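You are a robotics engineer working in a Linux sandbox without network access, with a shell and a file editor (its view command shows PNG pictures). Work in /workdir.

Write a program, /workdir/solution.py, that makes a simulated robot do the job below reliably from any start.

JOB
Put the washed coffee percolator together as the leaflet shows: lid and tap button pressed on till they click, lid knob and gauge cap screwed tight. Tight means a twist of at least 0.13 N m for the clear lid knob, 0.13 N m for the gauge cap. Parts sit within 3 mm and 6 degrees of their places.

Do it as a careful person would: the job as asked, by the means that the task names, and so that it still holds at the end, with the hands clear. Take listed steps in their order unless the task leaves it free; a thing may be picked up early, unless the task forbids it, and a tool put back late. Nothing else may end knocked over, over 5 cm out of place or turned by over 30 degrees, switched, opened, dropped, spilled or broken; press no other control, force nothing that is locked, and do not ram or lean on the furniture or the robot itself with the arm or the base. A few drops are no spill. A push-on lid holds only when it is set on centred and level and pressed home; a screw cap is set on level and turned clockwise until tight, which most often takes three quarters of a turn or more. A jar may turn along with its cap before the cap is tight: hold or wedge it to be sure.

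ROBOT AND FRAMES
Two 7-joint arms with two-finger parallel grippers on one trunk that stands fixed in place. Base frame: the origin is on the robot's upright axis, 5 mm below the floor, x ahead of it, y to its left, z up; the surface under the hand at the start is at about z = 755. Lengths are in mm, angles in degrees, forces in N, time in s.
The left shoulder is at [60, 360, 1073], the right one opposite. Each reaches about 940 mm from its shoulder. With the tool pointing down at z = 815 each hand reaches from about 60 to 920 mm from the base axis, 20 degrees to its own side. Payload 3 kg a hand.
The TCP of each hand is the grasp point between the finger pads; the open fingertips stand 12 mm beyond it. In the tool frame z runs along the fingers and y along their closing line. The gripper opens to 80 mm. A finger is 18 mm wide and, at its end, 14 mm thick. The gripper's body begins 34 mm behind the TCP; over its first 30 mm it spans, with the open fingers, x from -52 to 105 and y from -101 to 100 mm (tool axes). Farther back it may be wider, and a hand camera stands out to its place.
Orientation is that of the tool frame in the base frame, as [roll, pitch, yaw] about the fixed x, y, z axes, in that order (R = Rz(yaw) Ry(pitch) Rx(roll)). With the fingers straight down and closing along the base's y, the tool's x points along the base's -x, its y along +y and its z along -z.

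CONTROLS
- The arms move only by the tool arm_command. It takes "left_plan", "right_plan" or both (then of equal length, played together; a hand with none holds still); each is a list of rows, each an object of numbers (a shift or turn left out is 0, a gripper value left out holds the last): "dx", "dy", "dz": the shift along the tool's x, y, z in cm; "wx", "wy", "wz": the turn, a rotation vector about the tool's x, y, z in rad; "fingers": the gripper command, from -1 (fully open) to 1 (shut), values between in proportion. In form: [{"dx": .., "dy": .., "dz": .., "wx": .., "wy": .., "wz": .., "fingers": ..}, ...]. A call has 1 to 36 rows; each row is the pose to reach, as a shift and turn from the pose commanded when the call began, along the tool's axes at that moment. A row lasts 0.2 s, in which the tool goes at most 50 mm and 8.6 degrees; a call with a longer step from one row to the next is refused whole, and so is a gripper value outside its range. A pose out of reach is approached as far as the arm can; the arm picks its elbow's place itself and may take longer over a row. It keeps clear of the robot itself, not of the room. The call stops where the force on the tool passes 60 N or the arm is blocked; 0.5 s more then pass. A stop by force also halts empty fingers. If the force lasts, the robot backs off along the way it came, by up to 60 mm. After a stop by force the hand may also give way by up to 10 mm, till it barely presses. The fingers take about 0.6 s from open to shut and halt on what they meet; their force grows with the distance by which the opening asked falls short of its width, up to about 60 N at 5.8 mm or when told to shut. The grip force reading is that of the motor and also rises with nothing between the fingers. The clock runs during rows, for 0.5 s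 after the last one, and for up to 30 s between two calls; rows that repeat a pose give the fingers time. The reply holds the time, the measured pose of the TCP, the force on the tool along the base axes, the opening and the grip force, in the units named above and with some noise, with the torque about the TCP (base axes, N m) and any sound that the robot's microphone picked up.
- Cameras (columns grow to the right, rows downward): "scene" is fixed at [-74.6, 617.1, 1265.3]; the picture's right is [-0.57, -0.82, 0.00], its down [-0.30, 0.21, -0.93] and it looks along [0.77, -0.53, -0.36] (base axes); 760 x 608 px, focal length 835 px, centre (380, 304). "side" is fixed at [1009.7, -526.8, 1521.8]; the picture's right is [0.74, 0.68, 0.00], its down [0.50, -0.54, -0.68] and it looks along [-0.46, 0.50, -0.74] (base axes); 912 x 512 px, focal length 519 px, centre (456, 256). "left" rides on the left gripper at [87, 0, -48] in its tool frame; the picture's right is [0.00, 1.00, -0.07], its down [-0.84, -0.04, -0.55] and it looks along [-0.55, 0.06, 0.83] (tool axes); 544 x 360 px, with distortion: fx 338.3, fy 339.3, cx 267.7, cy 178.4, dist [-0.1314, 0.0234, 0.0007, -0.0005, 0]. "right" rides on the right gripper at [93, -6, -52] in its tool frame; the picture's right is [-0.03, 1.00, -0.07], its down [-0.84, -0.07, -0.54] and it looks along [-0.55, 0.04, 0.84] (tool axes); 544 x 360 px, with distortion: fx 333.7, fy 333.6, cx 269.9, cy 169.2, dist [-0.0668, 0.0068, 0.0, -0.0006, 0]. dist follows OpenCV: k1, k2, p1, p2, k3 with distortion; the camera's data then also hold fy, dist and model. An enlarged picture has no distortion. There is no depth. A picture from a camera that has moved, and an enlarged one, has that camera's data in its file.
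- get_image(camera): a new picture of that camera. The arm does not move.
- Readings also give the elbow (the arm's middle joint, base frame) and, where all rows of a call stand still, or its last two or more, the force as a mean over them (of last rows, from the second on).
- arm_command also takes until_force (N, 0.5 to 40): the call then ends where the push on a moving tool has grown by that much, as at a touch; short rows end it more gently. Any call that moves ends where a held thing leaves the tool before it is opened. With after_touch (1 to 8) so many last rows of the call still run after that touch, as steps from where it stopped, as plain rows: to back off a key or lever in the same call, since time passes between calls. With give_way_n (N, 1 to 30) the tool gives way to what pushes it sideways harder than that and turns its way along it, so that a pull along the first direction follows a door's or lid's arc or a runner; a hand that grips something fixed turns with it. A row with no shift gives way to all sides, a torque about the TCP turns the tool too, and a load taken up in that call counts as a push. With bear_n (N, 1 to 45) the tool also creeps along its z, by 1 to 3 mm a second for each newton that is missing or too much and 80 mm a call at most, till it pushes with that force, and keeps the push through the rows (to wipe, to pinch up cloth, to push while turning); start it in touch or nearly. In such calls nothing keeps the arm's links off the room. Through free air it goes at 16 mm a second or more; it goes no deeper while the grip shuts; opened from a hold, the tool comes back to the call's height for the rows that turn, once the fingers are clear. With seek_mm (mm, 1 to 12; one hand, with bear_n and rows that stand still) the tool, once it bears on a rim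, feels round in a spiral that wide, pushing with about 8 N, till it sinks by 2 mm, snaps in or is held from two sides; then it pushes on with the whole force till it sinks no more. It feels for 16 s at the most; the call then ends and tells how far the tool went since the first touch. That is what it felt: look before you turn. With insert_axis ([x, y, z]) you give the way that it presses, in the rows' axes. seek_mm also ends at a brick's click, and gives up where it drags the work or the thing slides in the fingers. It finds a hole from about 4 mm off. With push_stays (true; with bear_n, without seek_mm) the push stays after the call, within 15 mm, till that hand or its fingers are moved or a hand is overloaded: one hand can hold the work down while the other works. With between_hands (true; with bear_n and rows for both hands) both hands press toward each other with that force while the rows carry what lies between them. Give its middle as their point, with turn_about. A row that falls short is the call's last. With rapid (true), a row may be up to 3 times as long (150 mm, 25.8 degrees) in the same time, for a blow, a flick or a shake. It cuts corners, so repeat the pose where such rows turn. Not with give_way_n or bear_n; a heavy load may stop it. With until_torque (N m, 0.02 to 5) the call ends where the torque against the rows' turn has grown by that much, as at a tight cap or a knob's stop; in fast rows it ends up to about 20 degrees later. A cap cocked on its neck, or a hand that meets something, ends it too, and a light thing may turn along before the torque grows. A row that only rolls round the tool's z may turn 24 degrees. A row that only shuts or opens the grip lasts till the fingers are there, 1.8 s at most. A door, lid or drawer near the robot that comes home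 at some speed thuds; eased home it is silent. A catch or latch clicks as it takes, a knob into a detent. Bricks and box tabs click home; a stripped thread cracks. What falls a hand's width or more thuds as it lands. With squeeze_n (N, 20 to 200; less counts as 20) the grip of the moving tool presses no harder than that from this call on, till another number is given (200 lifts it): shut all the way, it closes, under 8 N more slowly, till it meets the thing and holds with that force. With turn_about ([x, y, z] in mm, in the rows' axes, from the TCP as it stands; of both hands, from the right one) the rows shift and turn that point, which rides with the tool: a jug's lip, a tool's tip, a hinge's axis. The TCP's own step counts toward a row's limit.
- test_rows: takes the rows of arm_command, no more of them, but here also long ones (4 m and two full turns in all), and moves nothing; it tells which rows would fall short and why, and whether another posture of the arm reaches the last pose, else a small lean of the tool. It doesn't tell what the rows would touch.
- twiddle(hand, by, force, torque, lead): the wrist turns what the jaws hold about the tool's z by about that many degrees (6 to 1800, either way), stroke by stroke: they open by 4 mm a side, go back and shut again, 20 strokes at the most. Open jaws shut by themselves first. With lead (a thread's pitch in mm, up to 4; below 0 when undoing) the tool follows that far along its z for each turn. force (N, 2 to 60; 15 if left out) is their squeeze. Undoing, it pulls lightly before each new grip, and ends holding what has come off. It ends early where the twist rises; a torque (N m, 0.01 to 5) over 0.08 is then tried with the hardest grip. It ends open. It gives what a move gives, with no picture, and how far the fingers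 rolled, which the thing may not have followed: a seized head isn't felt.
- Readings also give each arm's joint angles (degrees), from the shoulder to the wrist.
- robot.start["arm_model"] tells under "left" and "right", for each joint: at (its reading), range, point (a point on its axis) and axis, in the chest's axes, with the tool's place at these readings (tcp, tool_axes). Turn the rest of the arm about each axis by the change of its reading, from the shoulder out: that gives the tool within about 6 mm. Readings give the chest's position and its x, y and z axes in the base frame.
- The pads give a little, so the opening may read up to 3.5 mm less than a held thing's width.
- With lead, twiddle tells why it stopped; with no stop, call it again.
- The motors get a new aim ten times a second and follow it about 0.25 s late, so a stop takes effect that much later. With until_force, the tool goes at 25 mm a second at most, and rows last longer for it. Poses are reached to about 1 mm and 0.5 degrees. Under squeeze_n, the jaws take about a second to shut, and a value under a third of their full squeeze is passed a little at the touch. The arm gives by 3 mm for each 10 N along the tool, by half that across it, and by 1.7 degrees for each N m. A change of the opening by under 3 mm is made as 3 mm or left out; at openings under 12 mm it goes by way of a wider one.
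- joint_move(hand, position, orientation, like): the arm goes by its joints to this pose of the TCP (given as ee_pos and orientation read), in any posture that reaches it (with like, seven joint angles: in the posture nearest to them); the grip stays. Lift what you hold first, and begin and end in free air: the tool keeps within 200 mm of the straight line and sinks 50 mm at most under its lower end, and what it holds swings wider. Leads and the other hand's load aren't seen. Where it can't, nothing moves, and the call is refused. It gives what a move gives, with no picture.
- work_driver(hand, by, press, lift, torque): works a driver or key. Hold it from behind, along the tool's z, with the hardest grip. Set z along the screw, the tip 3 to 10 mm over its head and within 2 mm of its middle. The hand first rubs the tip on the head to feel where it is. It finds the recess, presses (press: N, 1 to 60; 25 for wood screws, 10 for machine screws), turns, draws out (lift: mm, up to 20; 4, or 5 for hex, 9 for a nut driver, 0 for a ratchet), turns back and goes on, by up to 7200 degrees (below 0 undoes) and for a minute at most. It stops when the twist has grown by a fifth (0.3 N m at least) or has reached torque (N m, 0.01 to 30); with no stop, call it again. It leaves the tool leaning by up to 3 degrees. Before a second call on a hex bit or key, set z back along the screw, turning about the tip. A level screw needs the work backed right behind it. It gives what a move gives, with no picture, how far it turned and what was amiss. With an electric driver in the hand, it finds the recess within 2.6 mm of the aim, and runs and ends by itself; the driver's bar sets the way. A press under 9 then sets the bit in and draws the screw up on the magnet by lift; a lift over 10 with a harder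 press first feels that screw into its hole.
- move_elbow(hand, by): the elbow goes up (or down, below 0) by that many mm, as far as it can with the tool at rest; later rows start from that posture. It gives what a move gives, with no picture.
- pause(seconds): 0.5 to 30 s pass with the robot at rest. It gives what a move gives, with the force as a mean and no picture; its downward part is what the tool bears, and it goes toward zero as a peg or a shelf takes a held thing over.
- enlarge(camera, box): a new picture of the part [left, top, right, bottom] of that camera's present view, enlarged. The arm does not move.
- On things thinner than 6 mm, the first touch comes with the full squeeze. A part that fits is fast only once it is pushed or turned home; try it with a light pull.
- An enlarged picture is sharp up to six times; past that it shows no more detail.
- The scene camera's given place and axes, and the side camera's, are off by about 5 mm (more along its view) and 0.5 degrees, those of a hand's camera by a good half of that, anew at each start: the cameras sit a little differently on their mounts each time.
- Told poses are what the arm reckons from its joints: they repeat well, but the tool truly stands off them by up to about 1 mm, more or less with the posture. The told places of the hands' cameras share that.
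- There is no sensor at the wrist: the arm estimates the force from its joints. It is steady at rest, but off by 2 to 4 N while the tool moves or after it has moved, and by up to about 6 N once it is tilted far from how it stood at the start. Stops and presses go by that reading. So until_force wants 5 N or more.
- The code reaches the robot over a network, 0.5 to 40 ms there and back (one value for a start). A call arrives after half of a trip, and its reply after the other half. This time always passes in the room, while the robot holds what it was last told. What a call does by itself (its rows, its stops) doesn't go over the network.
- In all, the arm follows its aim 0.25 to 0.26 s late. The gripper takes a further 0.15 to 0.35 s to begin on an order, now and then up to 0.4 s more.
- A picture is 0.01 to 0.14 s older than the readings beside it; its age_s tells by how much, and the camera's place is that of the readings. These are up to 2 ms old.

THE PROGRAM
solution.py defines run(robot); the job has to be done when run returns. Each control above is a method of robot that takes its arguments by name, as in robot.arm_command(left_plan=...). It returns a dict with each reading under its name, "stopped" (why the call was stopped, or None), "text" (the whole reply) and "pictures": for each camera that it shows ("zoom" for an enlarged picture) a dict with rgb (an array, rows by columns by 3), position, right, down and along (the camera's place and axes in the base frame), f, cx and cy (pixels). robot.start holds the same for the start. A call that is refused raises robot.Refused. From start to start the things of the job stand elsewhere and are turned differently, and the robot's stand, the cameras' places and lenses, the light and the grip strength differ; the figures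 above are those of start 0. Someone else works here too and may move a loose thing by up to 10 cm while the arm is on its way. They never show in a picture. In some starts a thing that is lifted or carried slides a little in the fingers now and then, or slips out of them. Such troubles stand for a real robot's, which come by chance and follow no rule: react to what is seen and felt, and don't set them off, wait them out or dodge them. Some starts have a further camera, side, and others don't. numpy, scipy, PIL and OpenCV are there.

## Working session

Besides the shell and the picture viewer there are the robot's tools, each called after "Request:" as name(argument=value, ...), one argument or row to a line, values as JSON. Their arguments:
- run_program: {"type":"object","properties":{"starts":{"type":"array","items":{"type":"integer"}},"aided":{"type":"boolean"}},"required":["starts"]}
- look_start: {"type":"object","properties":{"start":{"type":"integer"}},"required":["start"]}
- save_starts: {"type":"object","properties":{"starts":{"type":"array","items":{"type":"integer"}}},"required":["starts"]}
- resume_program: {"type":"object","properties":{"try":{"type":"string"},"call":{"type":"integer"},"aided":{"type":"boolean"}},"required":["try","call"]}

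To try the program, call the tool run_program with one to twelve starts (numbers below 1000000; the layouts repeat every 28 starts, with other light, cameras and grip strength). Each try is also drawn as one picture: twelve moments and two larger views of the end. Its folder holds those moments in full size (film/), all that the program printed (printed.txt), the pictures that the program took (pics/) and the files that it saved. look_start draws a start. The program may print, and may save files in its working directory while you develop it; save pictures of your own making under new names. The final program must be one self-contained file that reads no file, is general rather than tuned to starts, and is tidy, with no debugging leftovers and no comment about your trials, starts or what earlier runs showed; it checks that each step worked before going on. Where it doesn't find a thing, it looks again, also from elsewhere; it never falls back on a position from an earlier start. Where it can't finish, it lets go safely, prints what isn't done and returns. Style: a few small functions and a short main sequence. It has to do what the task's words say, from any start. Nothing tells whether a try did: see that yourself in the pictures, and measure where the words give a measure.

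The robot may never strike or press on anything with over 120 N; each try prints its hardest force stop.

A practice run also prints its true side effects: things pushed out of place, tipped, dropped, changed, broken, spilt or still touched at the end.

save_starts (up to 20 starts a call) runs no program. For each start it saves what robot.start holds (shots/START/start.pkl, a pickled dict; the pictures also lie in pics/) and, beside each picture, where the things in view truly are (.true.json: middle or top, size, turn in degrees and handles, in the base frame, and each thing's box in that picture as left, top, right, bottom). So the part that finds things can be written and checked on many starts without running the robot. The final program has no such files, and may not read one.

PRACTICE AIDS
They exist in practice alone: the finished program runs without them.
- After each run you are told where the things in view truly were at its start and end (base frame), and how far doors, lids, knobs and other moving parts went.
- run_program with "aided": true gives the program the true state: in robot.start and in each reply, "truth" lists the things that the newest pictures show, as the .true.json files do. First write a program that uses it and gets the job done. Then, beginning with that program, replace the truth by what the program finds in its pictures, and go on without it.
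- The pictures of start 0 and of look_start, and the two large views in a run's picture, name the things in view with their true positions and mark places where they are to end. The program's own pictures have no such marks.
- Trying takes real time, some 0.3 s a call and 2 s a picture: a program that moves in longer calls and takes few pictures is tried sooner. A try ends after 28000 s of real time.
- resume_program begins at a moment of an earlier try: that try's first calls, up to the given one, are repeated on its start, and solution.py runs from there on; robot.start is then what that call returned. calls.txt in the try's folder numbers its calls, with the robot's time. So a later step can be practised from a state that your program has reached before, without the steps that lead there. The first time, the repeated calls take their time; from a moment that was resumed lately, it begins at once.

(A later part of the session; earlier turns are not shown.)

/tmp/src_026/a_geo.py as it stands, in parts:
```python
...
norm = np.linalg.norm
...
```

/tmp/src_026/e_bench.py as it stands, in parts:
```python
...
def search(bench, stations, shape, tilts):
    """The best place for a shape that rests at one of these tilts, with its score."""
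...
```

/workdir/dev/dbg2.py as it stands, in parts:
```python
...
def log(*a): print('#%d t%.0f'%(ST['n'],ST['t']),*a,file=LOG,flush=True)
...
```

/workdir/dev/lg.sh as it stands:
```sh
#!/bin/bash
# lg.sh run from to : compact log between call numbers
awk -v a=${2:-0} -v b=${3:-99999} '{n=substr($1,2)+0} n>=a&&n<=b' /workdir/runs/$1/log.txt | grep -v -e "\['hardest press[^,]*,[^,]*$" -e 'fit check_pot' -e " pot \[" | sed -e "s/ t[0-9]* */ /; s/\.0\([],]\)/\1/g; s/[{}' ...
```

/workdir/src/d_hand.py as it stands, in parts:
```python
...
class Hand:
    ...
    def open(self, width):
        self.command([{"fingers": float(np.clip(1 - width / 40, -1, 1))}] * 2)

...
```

```bash
cd /workdir && cat > dev/sa.py <<'E'
# shows_at statistics
import re,glob,sys,numpy as np,collections
S=collections.defaultdict(lambda:([],[]))
for f in [f for a in sys.argv[1:] for f in glob.glob('runs/%s*/log.txt'%a)]:
    for l in open(f):
        m=re.search(r'fit shows_at (\w+) \[(.*?)\] d \[(.*?)\] at \[(.*?)\].*true \[(.*?)\]',l)
        if m:
            d,a,t=(np.array(m[k].replace(',',' ').split(),float) for k in(3,4,5))
            S[m[1]][int(np.linalg.norm(a-t)>10)].append((float(m[2].split()[0]),np.hypot(*d[:2]),d[2],a[2]-t[2]))
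for k,(p,n) in S.items():
    p=np.array(p); print(k,len(p),'found',np.sort(p[:,0])[[0,1,2,len(p)//2]],'xy max %.1f'%p[:,1].max(),'dz',np.percentile(p[:,2],[0,50,100]).round(1),'zerr',np.percentile(p[:,3],[0,50,100]).round(1),'absent',sorted(x[0] for x in n)[-3:])
E
python3 dev/sa.py 024 026 033
```

```text
STEM 17 found [0.52 0.55 0.56 0.66] xy max 1.5 dz [-2.   0.   1.5] zerr [-2.   0.3  1.5] absent [0.08, 0.24]
SPRING 11 found [0.54 0.55 0.56 0.61] xy max 2.1 dz [-1.8 -0.9  0.5] zerr [-2.8 -1.5  0.5] absent [0.23, 0.23, 0.25]
COLLAR 9 found [0.58 0.59 0.6  0.61] xy max 1.9 dz [-1.2 -0.8  0.1] zerr [-1.7 -0.6  0.8] absent [0.21, 0.22]
BASKET 9 found [0.67 0.68 0.71 0.73] xy max 1.4 dz [-0.3 -0.   0.4] zerr [-0.8  0.   1.6] absent []
SPREADER 8 found [0.7  0.75 0.76 0.78] xy max 1.5 dz [-0.1  0.2  0.5] zerr [-0.7 -0.2  1.4] absent [0.33, 0.33]
LID 9 found [0.67 0.69 0.7  0.71] xy max 1.1 dz [-0.5 -0.1  0.5] zerr [-0.6 -0.1  1.3] absent [0.24, 0.43, 0.44]
KNOB 12 found [0.38 0.42 0.43 0.5 ] xy max 1.5 dz [-6.  -1.1  0.4] zerr [-2.1 -0.8  2.6] absent []
TUBE 9 found [0.49 0.53 0.54 0.55] xy max 1.3 dz [-0.4  0.4  0.9] zerr [-0.5  0.1  2.1] absent []
CAP 11 found [0.6  0.61 0.62 0.67] xy max 1.5 dz [-0.4  0.3  3.9] zerr [-0.9 -0.1  2. ] absent []
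BUTTON 8 found [0.79 0.8  0.8  0.81] xy max 1.5 dz [0.4 1.4 1.7] zerr [0.3 1.  3. ] absent []
```

```bash
cd /workdir && W=130 dev/lg.sh 033_start18 384 425 | cut -c1-110 | sed 's/right //'; W=130 dev/lg.sh 033_start18 508 516 | cut -c1-110; for s in 28 57 34 10; do echo start $s; awk '/== lid knob/{p=1} /== tap b/{p=0} p' runs/033_start$s/log.txt | grep -e torque -e " {} \[" -e "==" -e " pot \[" | awk '/==/{printf "\n%s:", $5} / pot \[/{printf " <%s>",$NF} /Tz/{for(i=1;i<=NF;i++){if($i=="Tz")t=$(i+1); if($i=="yaw")y=$(i+1)}; printf " %s%s", t, (/stopped/?"S" y:/until_torque/?"":"@" y)}'; echo; done
```

```text
#387 squeeze_n: 45 [691.6 -109.8 986.5] yaw 150 F [2.1 -0.4 1.8] Tz 0.19 w 35.1 
#388 torque: 0.35 [690.8 -110. 985.8] yaw 60 F [-0.7 -1.8 2.9] Tz 0.09 w 35.1 
#391 squeeze_n: 45 [691.1 -110.6 984.8] yaw 150 F [-2.5 -1.9 -0.3] Tz 0.11 w 36.0 
#392 torque: 0.35 [693.3 -110.3 984.2] yaw 60 F [4 0.4 0.9] Tz 0.05 w 35.7 
#395 squeeze_n: 45 [691.1 -110.6 984.6] yaw 150 F [0.9 -3.1 1.5] Tz 0.06 w 35.4 
#396 torque: 0.35 [693.2 -109.9 984.2] yaw 60 F [6 -0.8 -0.6] Tz 0.11 w 35.4 
#399 squeeze_n: 45 [691.4 -110.4 984.4] yaw 150 F [0 -2.9 0] Tz 0.1 w 35.1 
#400 torque: 0.35 [692.4 -110.5 983.8] yaw 60 F [1.5 -2.4 1.1] Tz 0.03 w 35.1 
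#403 squeeze_n: 45 [691. -110.5 983.5] yaw 150 F [-0.5 -1.6 0.1] Tz 0.11 w 34.8 
#404 torque: 0.35 [693.1 -109.9 982.8] yaw 60 F [6 -0.4 0.4] Tz 0.09 w 34.8 
#407 squeeze_n: 45 [691.7 -111. 984.1] yaw 151 F [-1 -4.7 2] Tz 0.18 w 34.8 
#408 torque: 0.35 [694.4 -110.6 983.8] yaw 60 F [5.4 -1.9 1.1] Tz 0.01 w 34.8 
#411 squeeze_n: 45 [691.4 -111.2 984.4] yaw 150 F [-2.6 -4.7 2.7] Tz 0.01 w 34.8 
#412 torque: 0.35 [695.2 -111. 983.8] yaw 60 F [7.7 -1.3 0.3] Tz 0.21 w 34.8 
#415 squeeze_n: 45 [690.8 -110.4 983.3] yaw 150 F [-3.7 -3.9 2.6] Tz -0.06 w 35.1 
#416 torque: 0.35 [694.7 -110.9 983.1] yaw 60 F [9.5 -1.8 1.1] Tz 0.24 w 34.8 
#419 squeeze_n: 45 [691.8 -109.5 980.6] yaw 150 F [0.6 -0.2 1.3] Tz 0.06 w 0.0 
#420 torque: 0.35 [691.2 -108.6 981.6] yaw 60 F [-1.9 1.3 1.9] Tz 0.13 w 0.0 
#423 squeeze_n: 45 [691.8 -109.7 980.3] yaw 150 F [0.2 -0.7 0.2] Tz 0.17 w 0.0 
#424 torque: 0.35 [691.8 -109.2 980.9] yaw 60 F [-4.1 0.3 3.9] Tz 0.14 w 0.0 
#510 right squeeze_n: 45 [716.4 -137.6 979.8] yaw 150 F [-2.1 -2.7 2] Tz 0.17 w 34.8 
#511 right torque: 0.35 [714.1 -136.8 979.7] yaw 134 F [-4.8 -1.1 1.5] Tz 0.12 w 34.8 [STOP torque]
#512 right [714.1 -136.8 979.7] yaw 130 F [-2.2 -1 0.4] Tz 0.37 w 34.8 
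#513 right [712.8 -135.4 979.9] yaw 127 F [-5.2 1.3 0.9] Tz 0.65 w 34.8 
#514 right [713.7 -133.7 979.5] yaw 122 F [-3.2 4.7 1.7] Tz 0.46 w 34.8 
start 28

knob: <-171.0> <-171.0> -0.12 -0.18 -0.15 0.01 -0.04 0.03 0.12 -0.11S-88 0.14@-91 0.53@-94 0.46@-98 <169.0>
tube: <169.0>
cap: <169.0> <169.0> -0.05 0.1 -0.14 -0.09 -0.17 -0.21 -0.12 -0.12 -0.01 -0.12 -0.01 -0.04 -0.06 -0.18 -0.05 -0.05 -0.1 -0.14 -0.13 -0.08 -0.14 -0.06 -0.01 0.01S42 0.19@38 0.44@35 0.35@31 <168.0>
start 57

knob: <-167.0> <-167.0> 0.04 0.11 -0.02 0.0 0.11 0.03 0.07 -0.11 -0.07 -0.01S-92 0.15@-96 0.63@-99 0.95@-102 <-170.0>
tube: <-170.0>
cap: <-170.0> <-170.0> -0.02 -0.02 -0.18 -0.12 -0.17 0.02 -0.04 0.13 -0.06 -0.02 -0.12 0.05 -0.16 -0.1 -0.05 0.14S32 0.05@28 0.12@24 0.03@20 0.1@16 0.5@13 1.27@10 <-170.0>
start 34

knob: <-160.0> <-160.0> 0.02 0.06 0.08 -0.02 0.12 0.03 -0.06 0.13 -0.02S-68 0.14@-72 0.46@-75 0.47@-79 <-160.0>
tube: <-160.0>
cap: <-160.0> <-160.0> -0.01 -0.1 -0.09 -0.03 0.07 -0.05 -0.05 -0.1 -0.16 -0.07 0.09 -0.12 -0.07 -0.09 -0.09 -0.12 -0.03 -0.03 0.04 -0.14 -0.07 -0.09 -0.06S62 0.54@59 0.47@54 <-161.0>
start 10

knob: <-170.0> <-170.0> 0.14 0.07 0.23 0.15 0.08 0.17 0.0 0.17S-140 0.63@-143 0.37@-147 0.35@-152 <177.0>
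tube: <177.0>
cap: <177.0> <177.0> 0.03 0.09 0.02 -0.01 0.01 -0.05 0.02 0.07 -0.03 0.04 -0.1 -0.03 0.02 0.02 0.04 0.04 0.04 -0.06 0.02 0.06 0.02 0.04 0.1 0.04S65 0.18@61 0.8@58 <176.0>
```

```bash
cd /workdir && grep " pot \[" runs/033_start18/log.txt | sed -n '/#3[3-9]\|#4\|#5[0-2]/p' | cut -c1-130; for s in 28 57 34; do W=190 dev/lg.sh 033_start$s 0 400 | awk '/== basket spring $/{p=1} /== basket spring again/{p=0} p' | grep -v -e squeeze -e "fit see_load" -e lifted| cut -c1-170; done
```

```text
#333 t508  pot [ 691.79 -109.45  743.41] S 0.978 face -161.5 true [ 691.49 -108.91] 743.0 -161.0
#338 t514  pot [ 691.83 -109.45  743.41] S 0.978 face -161.5 true [ 691.49 -108.91] 743.0 -161.0
#366 t556  pot [ 691.03 -109.54  743.41] S 0.978 face -161.5 true [ 691.49 -108.91] 743.0 -161.0
#482 t770  pot [ 716.48 -138.48  743.91] S 0.978 face -136.5 true [ 716.87 -137.75] 743.0 -136.0
#492 t782  pot [ 716.56 -138.28  743.91] S 0.978 face -136.5 true [ 716.87 -137.75] 743.0 -136.0
#522 t832  pot [ 713.49 -134.66  743.91] S 0.978 face -151.0 true [ 713.72 -133.96] 743.0 -151.0
#527 t838  pot [ 713.46 -134.52  743.91] S 0.978 face -151.0 true [ 713.72 -133.96] 743.0 -151.0
#103 == basket spring 
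#106 plan_pick left risk 0.60 [500.57 252.32 774.98] [-150. 8. 0.] up [0. 0. 242.]
#112 fit take_hold SPRING [0.56 0.66] d [-0.03 -0.54 1.28] at [500.5 251.8 769.8] tilt 1.6 true [502 252 770] tilt 0 z[761 779]
#112 fit take_hold SPRING [0.64 0.4] d [-0.48 -1.02 -0.23] at [500.1 251.3 767.8] tilt 0.0 true [502 252 770] tilt 0 z[761 779]
#114 left force: 6 [499.5 251.5 773.9] yaw -150 F [1.1 0.4 2.4] Tz -0.23 w 31.0 
#117 plan_insertion left risk 0.29 [664.77 13. 930.09] [-66.3 7.8 0.] up [0. 0. 87.]
#123 load [-4.53 0.25 10.57] swing -1.3 at [666.4 8.2 981.2] H [0.15 0.44 0.47 0.43 0.47 0.36]
#124 fit see_site RIM [0.51] d [0.21 0.16 0.] at [665.1 13. 955.1] tilt 0.0 
#128 left force: 6 [663.2 17.4 966.7] yaw -66 F [-0.6 1.1 1.2] Tz -0.04 w 15.8 ["STOP force]
#131 load [-4.31 0.26 10.95] swing -1.3 at [666.2 9.5 981.] H [0.52 0.5 0.51 0.45 0.46 0.38]
#132 fit see_site RIM [0.57] d [0.11 -0.01 0.] at [665. 12.8 955.1] tilt 0.0 
#136 left force: 6 [663.1 15.9 966.9] yaw -66 F [0.1 1.3 1.4] Tz -0.17 w 15.8 ["STOP force]
#139 load [-3.42 0.58 12.48] swing -4.0 at [666.1 10.2 979.5] H [0.46 0.47 0.49 0.56 0.44 0.38]
#140 fit see_site RIM [0.6] d [0.05 0.17 0.] at [664.9 13. 955.1] tilt 0.0 
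#144 left force: 6 [663.9 14.5 966.5] yaw -66 F [0.8 0.7 1.5] Tz -0.15 w 15.8 ["STOP force]
#147 load [-3.61 0.5 12.46] swing -3.9 at [666.5 9.4 979.7] H [0.49 0.43 0.48 0.37 0.48 0.38]
#148 fit see_site RIM [0.61] d [-0.08 -0.31 0.] at [664.8 12.5 955.1] tilt 0.0 
#152 left force: 6 [662.2 18. 966.6] yaw -66 F [0.5 2.6 1.9] Tz 0.1 w 15.8 ["STOP force]
#152 !! TROUBLE the basket spring does not go on @ [fetch insert] true [662 20 963] tilt 4 z[953 973]
#155 plan_setting_down left risk 0.03 [589.01 380.15 771.32] [-81.29 3.9 -0.28] up [0. 0. 246.]
#158 left force: 6 [588.9 380.1 775.4] yaw -81 F [-0.1 1.4 0.9] Tz -0.21 w 15.8 ["STOP force]
#88 == basket spring 
#91 plan_pick left risk 1.05 [651.66 317.99 762.33] [-30. 8. -0.] up [-130. 0. 247.]
#97 fit take_hold SPRING [0.53 0.6] d [1.2 -1.02 -1.35] at [652.9 317. 754.4] tilt 2.1 true [652 319 756] tilt 0 z[746 765]
#97 fit take_hold SPRING [0.52 0.55] d [0.8 -0.75 -0.51] at [652.5 317.2 754.9] tilt 0.0 true [652 319 756] tilt 0 z[746 765]
#99 left force: 6 [652.6 316.3 766.4] yaw -30 F [0.1 -0.8 2] Tz -0.02 w 31.6 ["STOP force]
#100 left force: 6 [652.4 316.3 766.4] yaw -30 F [-0.2 -0.4 2.2] Tz 0.09 w 31.6 ["STOP force]
#100 !! TROUBLE something is in the way of the basket spring @ [fetch pick take_hold reach need] true [652 318 756] tilt 0 z[746 765]
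#108 == basket spring 
#111 plan_pick left risk 16.49 [806.6 254.59 781.58] [15. 0. 0.] up [0. 0. 234.]
#111 remedies [(10.4 move_ basket) (6.1 g array([-67. -67.])) (6.0 g array([-0. -65.])) (7.1 g array([-95. 0.])) (7.0 g array([-30. -18.])) (6.4 g array([56. -33.]))]
#115 left force: 6 [700.8 59. 949.3] yaw -45 F [0.4 1.6 2.3] Tz 0.01 w 24.1 
#118 left force: 6 [700.4 -7.4 951.] yaw -45 F [-1.6 -0.1 -9.1] Tz 0.12 w 3.2 
#124 carried pot 0 [-0. -65. 0.]
#124 plan_pick left risk 1.95 [806.6 254.59 774.73] [45. 16. -0.] up [-53. 0. 241.]
#130 fit take_hold SPRING [0.61 0.63] d [1.98 4.11 -1.35] at [808.6 258.7 766.6] tilt 3.6 true [806 256 768] tilt 0 z[759 778]
#130 fit take_hold SPRING [0.55 0.55] d [1.02 3.15 -0.58] at [807.6 257.7 767.3] tilt 0.0 true [806 256 768] tilt 0 z[759 778]
#132 left force: 6 [807.5 257.9 781.8] yaw 45 F [0.1 1.7 2.7] Tz -0.04 w 31.3 ["STOP force]
#133 left force: 6 [807.7 257.8 781.6] yaw 45 F [0.3 1.6 2.1] Tz -0.11 w 31.3 ["STOP force]
#133 !! TROUBLE something is in the way of the basket spring @ [fetch pick take_hold reach need] true [807 256 768] tilt 0 z[759 778]
```

```bash
cd /workdir && wc -l src/*.py && ls runs | tail -20 && cat src/g_work.py
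```

```text
  163 src/a_geo.py
   53 src/b_shapes.py
  173 src/c_vis.py
  161 src/d_hand.py
  231 src/e_bench.py
  194 src/f_plan.py
  352 src/g_work.py
 1327 total
026_start0
026_start1
026_start12
026_start20
026_start25
026_start6
027_start0
028_start12
030_start12
031_start12
032_start12
033_start10
033_start18
033_start28
033_start34
033_start57
033_start8
034_start12
035_start18
036_start18


# ------------------------------------------------------------------ handling

def close_up(hand, shape, pose):
    return hand.look(apply(pose, shape.middle), 20 + max(35, shape.radius, norm(pose[:2, 2]) * shape.height / 2))


def take_hold(bench, hand, way, part, pose, ground):
    """Come down on a part, looking for it on the way, and grip it."""
    hand.open(part.width + PLAY)
    bench.enter(hand, way)
    climb, views = (way[2] - way[1])[:3, 3], []
    for height in 130, 0:
        hand.move(shifted(way[1], climb * min(1, height / climb[2])), step=CAREFUL)
        views.append(close_up(hand, part.shape, pose))
    seen, found = fit_resting(views, part.shape, pose, 3 if tilt(pose) < 45 else 5, ground)
    need(found.mean() > .33 and found[-1] > .28, f"the {part.name} is not where it was seen")
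    tool = seen @ inv(pose) @ way[0]
    hand.move(shifted(tool, (HOVER - 3) * UP))
    bench.snags.append(apply(tool, 7 * UP + np.outer([-1, 1], (part.width / 2 + PLAY) * Y)))
    hand.reach(tool, part.name)
    bench.snags.clear()
    hand.shut(45 if tilt(pose) < 45 else 60)
    need(abs(hand.width + 1.5 - part.width) < 5, f"the fingers missed the {part.name}")
    held = inv(hand.pose) @ seen
    return Load(part, shifted(held, -held[1, 3] * Y), seen)


def see_load(bench, hand):
    """See with both cameras whether the part has slid in the fingers."""
    part, held, _ = hand.load
    need(hand.width > part.width - 7, f"the {part.name} slipped out")
    views = [close_up(either, part.shape, hand.pose @ held) for either in (hand, bench.other(hand))]
    swung = [hand.pose @ frame(axes=turn(angle * Y)) @ held for angle in (0, -5, 5, -10, 10)]
    fits = [fit(views, part.shape, swung[0], [.4, .2, .3, .2, .3], about=hand.pose),
            *[fit(views, part.shape, start, [2.5, .3, 3, .5, 1.5], about=hand.pose) for start in swung]]
    pose, found = fits[np.argmax([found.mean() + .06 * (k == 0) for k, (_, found) in enumerate(fits)])]
    need(found.max() > .25, f"the {part.name} has shifted in the fingers")
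    hand.load = hand.load._replace(held=inv(hand.pose) @ pose)


def see_site(bench, hand):
    """Where exactly the part in the fingers is to go. What it hides, the other hand's camera must see in place."""
    part, held, _ = hand.load
    site = bench.place(part, 0)
    for either in hand, bench.other(hand):
        view = close_up(either, part.mark, site)
        view.cover(apply(hand.pose @ held, part.shape.cloud))
        hand.mask_fingers(view)
        seen, found = fit([view], part.mark, site, [1.5, 1.5, 0])
        if found[0] > .25:
            return (seen if either is hand else site)[:3, 3] * [1, 1, 0]
    raise Trouble(f"the place for the {part.name} does not show")


def pick(bench, part, planned):
    """Take a loose part and lift it into free air."""
    (risk, hand, way), pose = planned, bench.loose[part.shape]
    need(risk < 20, f"the {part.name} cannot be reached safely")
    hand.load = take_hold(bench, hand, way, part, pose, bench.ground(pose[:3, 3]))
    del bench.loose[part.shape]
    hand.move(shifted(hand.pose, 20 * UP), step=10)
    hand.leave()
    return hand


def upright_at(hand, base):
    """The tool pose at which the part in the fingers stands upright on the point base."""
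    pose = hand.pose @ hand.load.held
    return frame(base, between(pose[:3, 2], UP)) @ frame(-pose[:3, 3]) @ hand.pose


def release(hand):
    hand.load = None
    if hand.width > .5:
        hand.open(hand.width + 12)
    hand.leave()


def set_down(bench, hand, elsewhere):
    """Put the part in the fingers on a tray."""
    way = plan_setting_down(bench, hand, hand.load, elsewhere).way
    bench.enter(hand, way)
    hand.move(way[1], step=CAREFUL)
    hand.feel(shifted(way[0], -2 * UP))
    bench.loose[hand.load.part.shape] = way[0] @ hand.load.held
    release(hand)


def let_go(bench):
    """Put down what the hands carry, and take them off the work, the upper one first."""
    for hand in sorted(bench.hands, key=lambda hand: -hand.at[2]):
        with suppress(Trouble):
            if hand.load and hand.width > 4:
                hand.leave()
                set_down(bench, hand, elsewhere=False)
        with suppress(Trouble):
            release(hand)
            bench.park(but=bench.other(hand))
        hand.unwind(bench.parked(hand))


def insert(bench, hand):
    """Put the part in the fingers on or into the pot."""
    part, way = hand.load.part, plan_insertion(bench, hand, hand.load).way
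    end = (way[0] @ hand.load.held)[2, 3]
    onlooker, target = bench.other(hand), apply(way[1] @ hand.load.held, part.shape.middle)
    bench.enter(hand, way)
    with suppress(Trouble):
        onlooker.move(onlooker.aimed(target, np.clip(165 - target[0] / 6, 60, 90), 42, 400))
    bench.brought, hand.sounds, onlooker.sounds = part, [], []
    for nudge in 0, 0, 1.5, -1.5:
        hand.move(way[1], step=CAREFUL)
        see_load(bench, hand)
        aim = see_site(bench, hand) + nudge * heading(hand.angles(hand.pose)[0])
        hand.settle(upright_at(hand, aim + bench.place(part, part.mouth + 5)[2, 3] * UP))
        goal = upright_at(hand, aim + end * UP)
        hand.feel(shifted(goal, max(0, way[0][2, 3] - 3 - goal[2, 3]) * UP))
        if (hand.pose @ hand.load.held)[2, 3] < end + 6:
            return release(hand)
    raise Trouble(f"the {part.name} does not go on")


def carry_pot(bench, angle, shift):
    """Lift the open pot a little by its rim, turn and shift it, and set it down.

    Its far side stays on the table, so that side has to trail.
    """
    path = [shifted(bench.pot @ frame(axes=turn(share * angle * UP)), share * shift) @ inv(bench.pot)
            for share in np.linspace(0, 1, 16)]
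    plans = []
    for hand, side, lean in product(bench.hands, (-1, 1), (0, 20)):
        held = inv(frame(apply(bench.pot, 204 * UP) + 66.6 * bench.scale * side * Y, attitude(0, lean))) @ bench.pot
        tools = [(max(strain(hand, step @ tool) for step in path[::5]), tool) for tool in around(bench.pot, held)
                 if (tool - bench.pot)[:3, 3] @ shift >= 45 * norm(shift)]
        for risk, tool in sorted(tools, key=first)[:4]:
            start, end = (plan(bench, hand, [step @ tool], 24) for step in (path[0], shifted(path[-1], -shift)))
            plans.append((risk + start.risk + end.risk, hand, start.way, end.way))
    _, hand, way, way_back = min(plans, key=first)
    hand.open(24)
    bench.enter(hand, way)
    hand.reach(way[0], "pot's rim")
    hand.shut(60)
    hand.way = [shifted(pose, shift) for pose in way_back]
    hand.move(*[shifted(step @ way[0], 8 * UP) for step in path])
    hand.feel(path[-1] @ way[0])
    bench.pot = path[-1] @ bench.pot
    release(hand)
    check_pot(bench)


def face_pot(bench):
    """Turn the open pot till its tap faces the robot and its handle can be held; keep the tap over the table."""
    for _ in range(5 * (bench.top is RIM)):
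        off, tap = wrap(188 - bearing(bench.pot[:3, 0])), apply(bench.pot, AT_TAP)
        if abs(off) > 32 or off > 6 and plan_handle(bench, bench.hands[0], turned=-8).risk > 4:
            carry_pot(bench, np.clip(off, -85, 85), CENTRE)
        elif bench.inset(tap) < -10:
            shifts = [shift for shift in pot_shifts(bench) if bench.inset(tap + shift) > 0]
            if shifts:
                carry_pot(bench, 0, min(shifts, key=lambda shift: norm(shift) + abs(shift[1])))


def move_aside(bench, part):
    set_down(bench, pick(bench, part, plan_pick(bench, part, plan_setting_down)), elsewhere=True)


def slide(bench, part, planned, shift):
    """Slide a low part along, with the shut fingers on its top."""
    _, hand, way = planned
    hand.shut(40)
    bench.enter(hand, way)
    hand.move(way[1], step=CAREFUL)
    hand.feel(way[0])
    hand.bear(8, shift)
    bench.loose[part.shape], bench.snags = shifted(bench.loose[part.shape], shift), []
    hand.leave()


def remedies(bench, part):
    """What would make a part easier to take, each with the risk that remains: to move it, a neighbour or the pot."""
    pose = bench.loose[part.shape]

    def risk(**changes):
        trial = copy(bench)
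        vars(trial).update(changes)
        return plan_pick(trial, part, plan_insertion if tilt(pose) < 45 else plan_setting_down).risk + 1.5

    if tilt(pose) > 45:
        yield risk(), partial(move_aside, bench, part)
    elif part.shape is COLLAR:
        planned, shift = plan_slide(bench, part)
        there = {**bench.loose, COLLAR: shifted(pose, shift)}
        yield risk(loose=there, snags=[]) + planned.risk / 2, partial(slide, bench, part, planned, shift)
    for other in PARTS:
        if other.shape in bench.loose and 0 < norm((bench.loose[other.shape] - pose)[:3, 3]) < 180:
            rest = {shape: at for shape, at in bench.loose.items() if shape is not other.shape}
            yield (risk(loose=rest) + plan_pick(bench, other, plan_setting_down).risk + 1,
                   partial(move_aside, bench, other))
    shifts = np.array(pot_shifts(bench) * (bench.top is RIM))
    if len(shifts):
        for shift in shifts[peaks(norm((bench.pot - pose)[:3, 3] + shifts, axis=1), shifts, 5, 55)]:
            yield risk(pot=shifted(bench.pot, shift)) + 2.5, partial(carry_pot, bench, 0, shift)


def fetch(bench, part):
    """Bring a loose part to its place, making room first where that helps."""
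    for rounds_left in range(4, -1, -1):
        planned = plan_pick(bench, part, plan_insertion)
        options = list(remedies(bench, part)) if planned.risk > 4 and rounds_left else []
        if not options or min(map(first, options)) > planned.risk:
            break
        min(options, key=first)[1]()
    insert(bench, pick(bench, part, planned))


# ------------------------------------------------------------------ fastening

TIGHT = .13


def hold_lid(bench, hand):
    """Bear on the lid with shut fingers, from the hand's side, so that it cannot turn with the knob."""
    point = apply(bench.pot, 220 * UP) + 58 * bench.scale * heading(105 * hand.sign)
    way = plan(bench, hand, [frame(point, attitude(-75 * hand.sign, 66))], 0).way
    hand.shut(40)
    bench.enter(hand, way)
    hand.reach(shifted(way[0], 8 * UP), "lid")
    need(hand.feel(shifted(way[0], -8 * UP)), "the lid is not felt in its place")
    hand.bear(25, push_stays=True)


def hold_handle(bench, hand):
    """Hold the pot by the handle on the hand's side, so that it cannot turn or tip."""
    way = plan_handle(bench, hand).way
    hand.open(74)
    bench.enter(hand, way)
    hand.move(way[1], step=CAREFUL)
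    hand.reach(way[0], "pot's handle")
    hand.shut(45)
    need(hand.width > 40, "the fingers missed the pot's handle")


def screw(hand, stroke):
    """Turn what the fingers hold, stroke by stroke, till it bears well over the twist asked.

    A stroke that is stopped springs back, so the last bit is turned in small steps, whose twists are measured.
    """
    idle, start = [hand.torque], hand.angles(hand.pose)[0]
    for _ in range(1800 // stroke):
        stopped = hand.twist(stroke, 8, stroke * .007, until_torque=.35)
        idle.append(hand.torque)
        twists = []
        while stopped and (len(twists) < 5 or len(twists) < 8 and sum(twists[-3:]) > 3 * TIGHT):
            hand.twist(4, 5)
            twists.append(hand.torque - np.median(idle))
            if sum(twists[-3:]) > 7 * TIGHT:
                return
        hand.open(hand.width + 11)
        hand.twist(hand.angles(hand.pose)[0] - start, 22)
        idle.append(hand.torque)
        hand.shut(45)
    raise Trouble("the thread does not get tight")


def fasten(bench, part):
    """Press or screw home a part that has been set on, while the other hand steadies the pot."""
    pose, stroke, plans = bench.place(part, part.rest), {KNOB: 90, CAP: 56}.get(part.shape, 0), []
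    for hand in bench.hands[part.shape is CAP:]:
        tools = [tool for lean in (0, 23, 34) for tool in grasps(bench, part, pose, lean)]
        if stroke:
            yaw = -105 * hand.sign if part.shape is KNOB else bearing((bench.pot - pose)[:3, 3])
            tools = [frame(tools[0][:3, 3], attitude(yaw + stroke / 2))]
        risk, _, way = plan(bench, hand, tools, part.width + PLAY)
        plans.append((risk + part.site.any() * plan_handle(bench, bench.other(hand)).risk, hand, way))
    _, hand, way = min(plans, key=first)
    helper = bench.other(hand)
    if part.shape is KNOB:
        hold_lid(bench, helper)
    take_hold(bench, hand, way, part, pose, pose[2, 3])
    if part.site.any():
        hold_handle(bench, helper)
    if stroke:
        screw(hand, stroke)
    else:
        hand.bear(45)
    let_go(bench)
    need(stroke or re.search("snap|click", " ".join(hand.sounds + helper.sounds)), f"the {part.name} did not click")


# ------------------------------------------------------------------ the job

def shows_at(bench, part, height):
    """Whether a part is seen in its place at that height, by one hand's camera or else the other's."""
    pose = bench.place(part, height)
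    middle = apply(pose, part.shape.middle)
    for hand in sorted(bench.hands, key=lambda hand: norm(hand.at - middle)):
        bench.park(but=hand)
        hand.move(hand.aimed(middle, 30, *((-10, 250) if part.mark is RIM else (5, 450 - height))))
        seen, found = fit([close_up(hand, part.shape, pose)], part.shape, pose, [1, 1, 2])
        if found[0] > .3 and norm(seen[:3, 3] - pose[:3, 3]) < 5:
            return True
    return False


def mount(bench, part, attempt):
    """One attempt at a step of the leaflet."""
    check_pot(bench)
    perhaps_there = bench.brought is part and attempt % 4 < 3
    if not (perhaps_there and any(shows_at(bench, part, height) for height in {part.rest, part.seat})):
        if attempt or part.shape not in bench.loose:
            survey(bench, part)
        need(part.shape in bench.loose, f"the {part.name} is not to be seen")
        face_pot(bench)
        fetch(bench, part)
    if part.fastened:
        check_pot(bench)
        fasten(bench, part)
        check_pot(bench)
    need(shows_at(bench, part, part.seat), f"the {part.name} does not show in its place")
    bench.fitted.append(part)
    for hand in bench.hands:
        hand.failures = 0


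def size_up(bench, _attempt):
    views = find_pot(bench) + calibrate(bench)
    find_front(bench, views)
    find_leaflet(bench, views)
    bench.middle = bench.pot[:3, 3]


def persist(bench, step, *arguments):
    """Do a step, and after trouble let go and try again. Tells whether it worked."""
    for attempt in range(8):
        try:
            step(bench, *arguments, attempt)
            return True
        except Trouble as trouble:
            print(f"Trouble: {trouble}")
            let_go(bench)
    return False


def run(robot):
    bench = Bench(robot)
    if persist(bench, size_up) and all(persist(bench, mount, part) for part in PARTS):
        print("The percolator is put together.")
    else:
        print("Not done:", ", ".join(part.name for part in PARTS[len(bench.fitted):]))
    let_go(bench)
```

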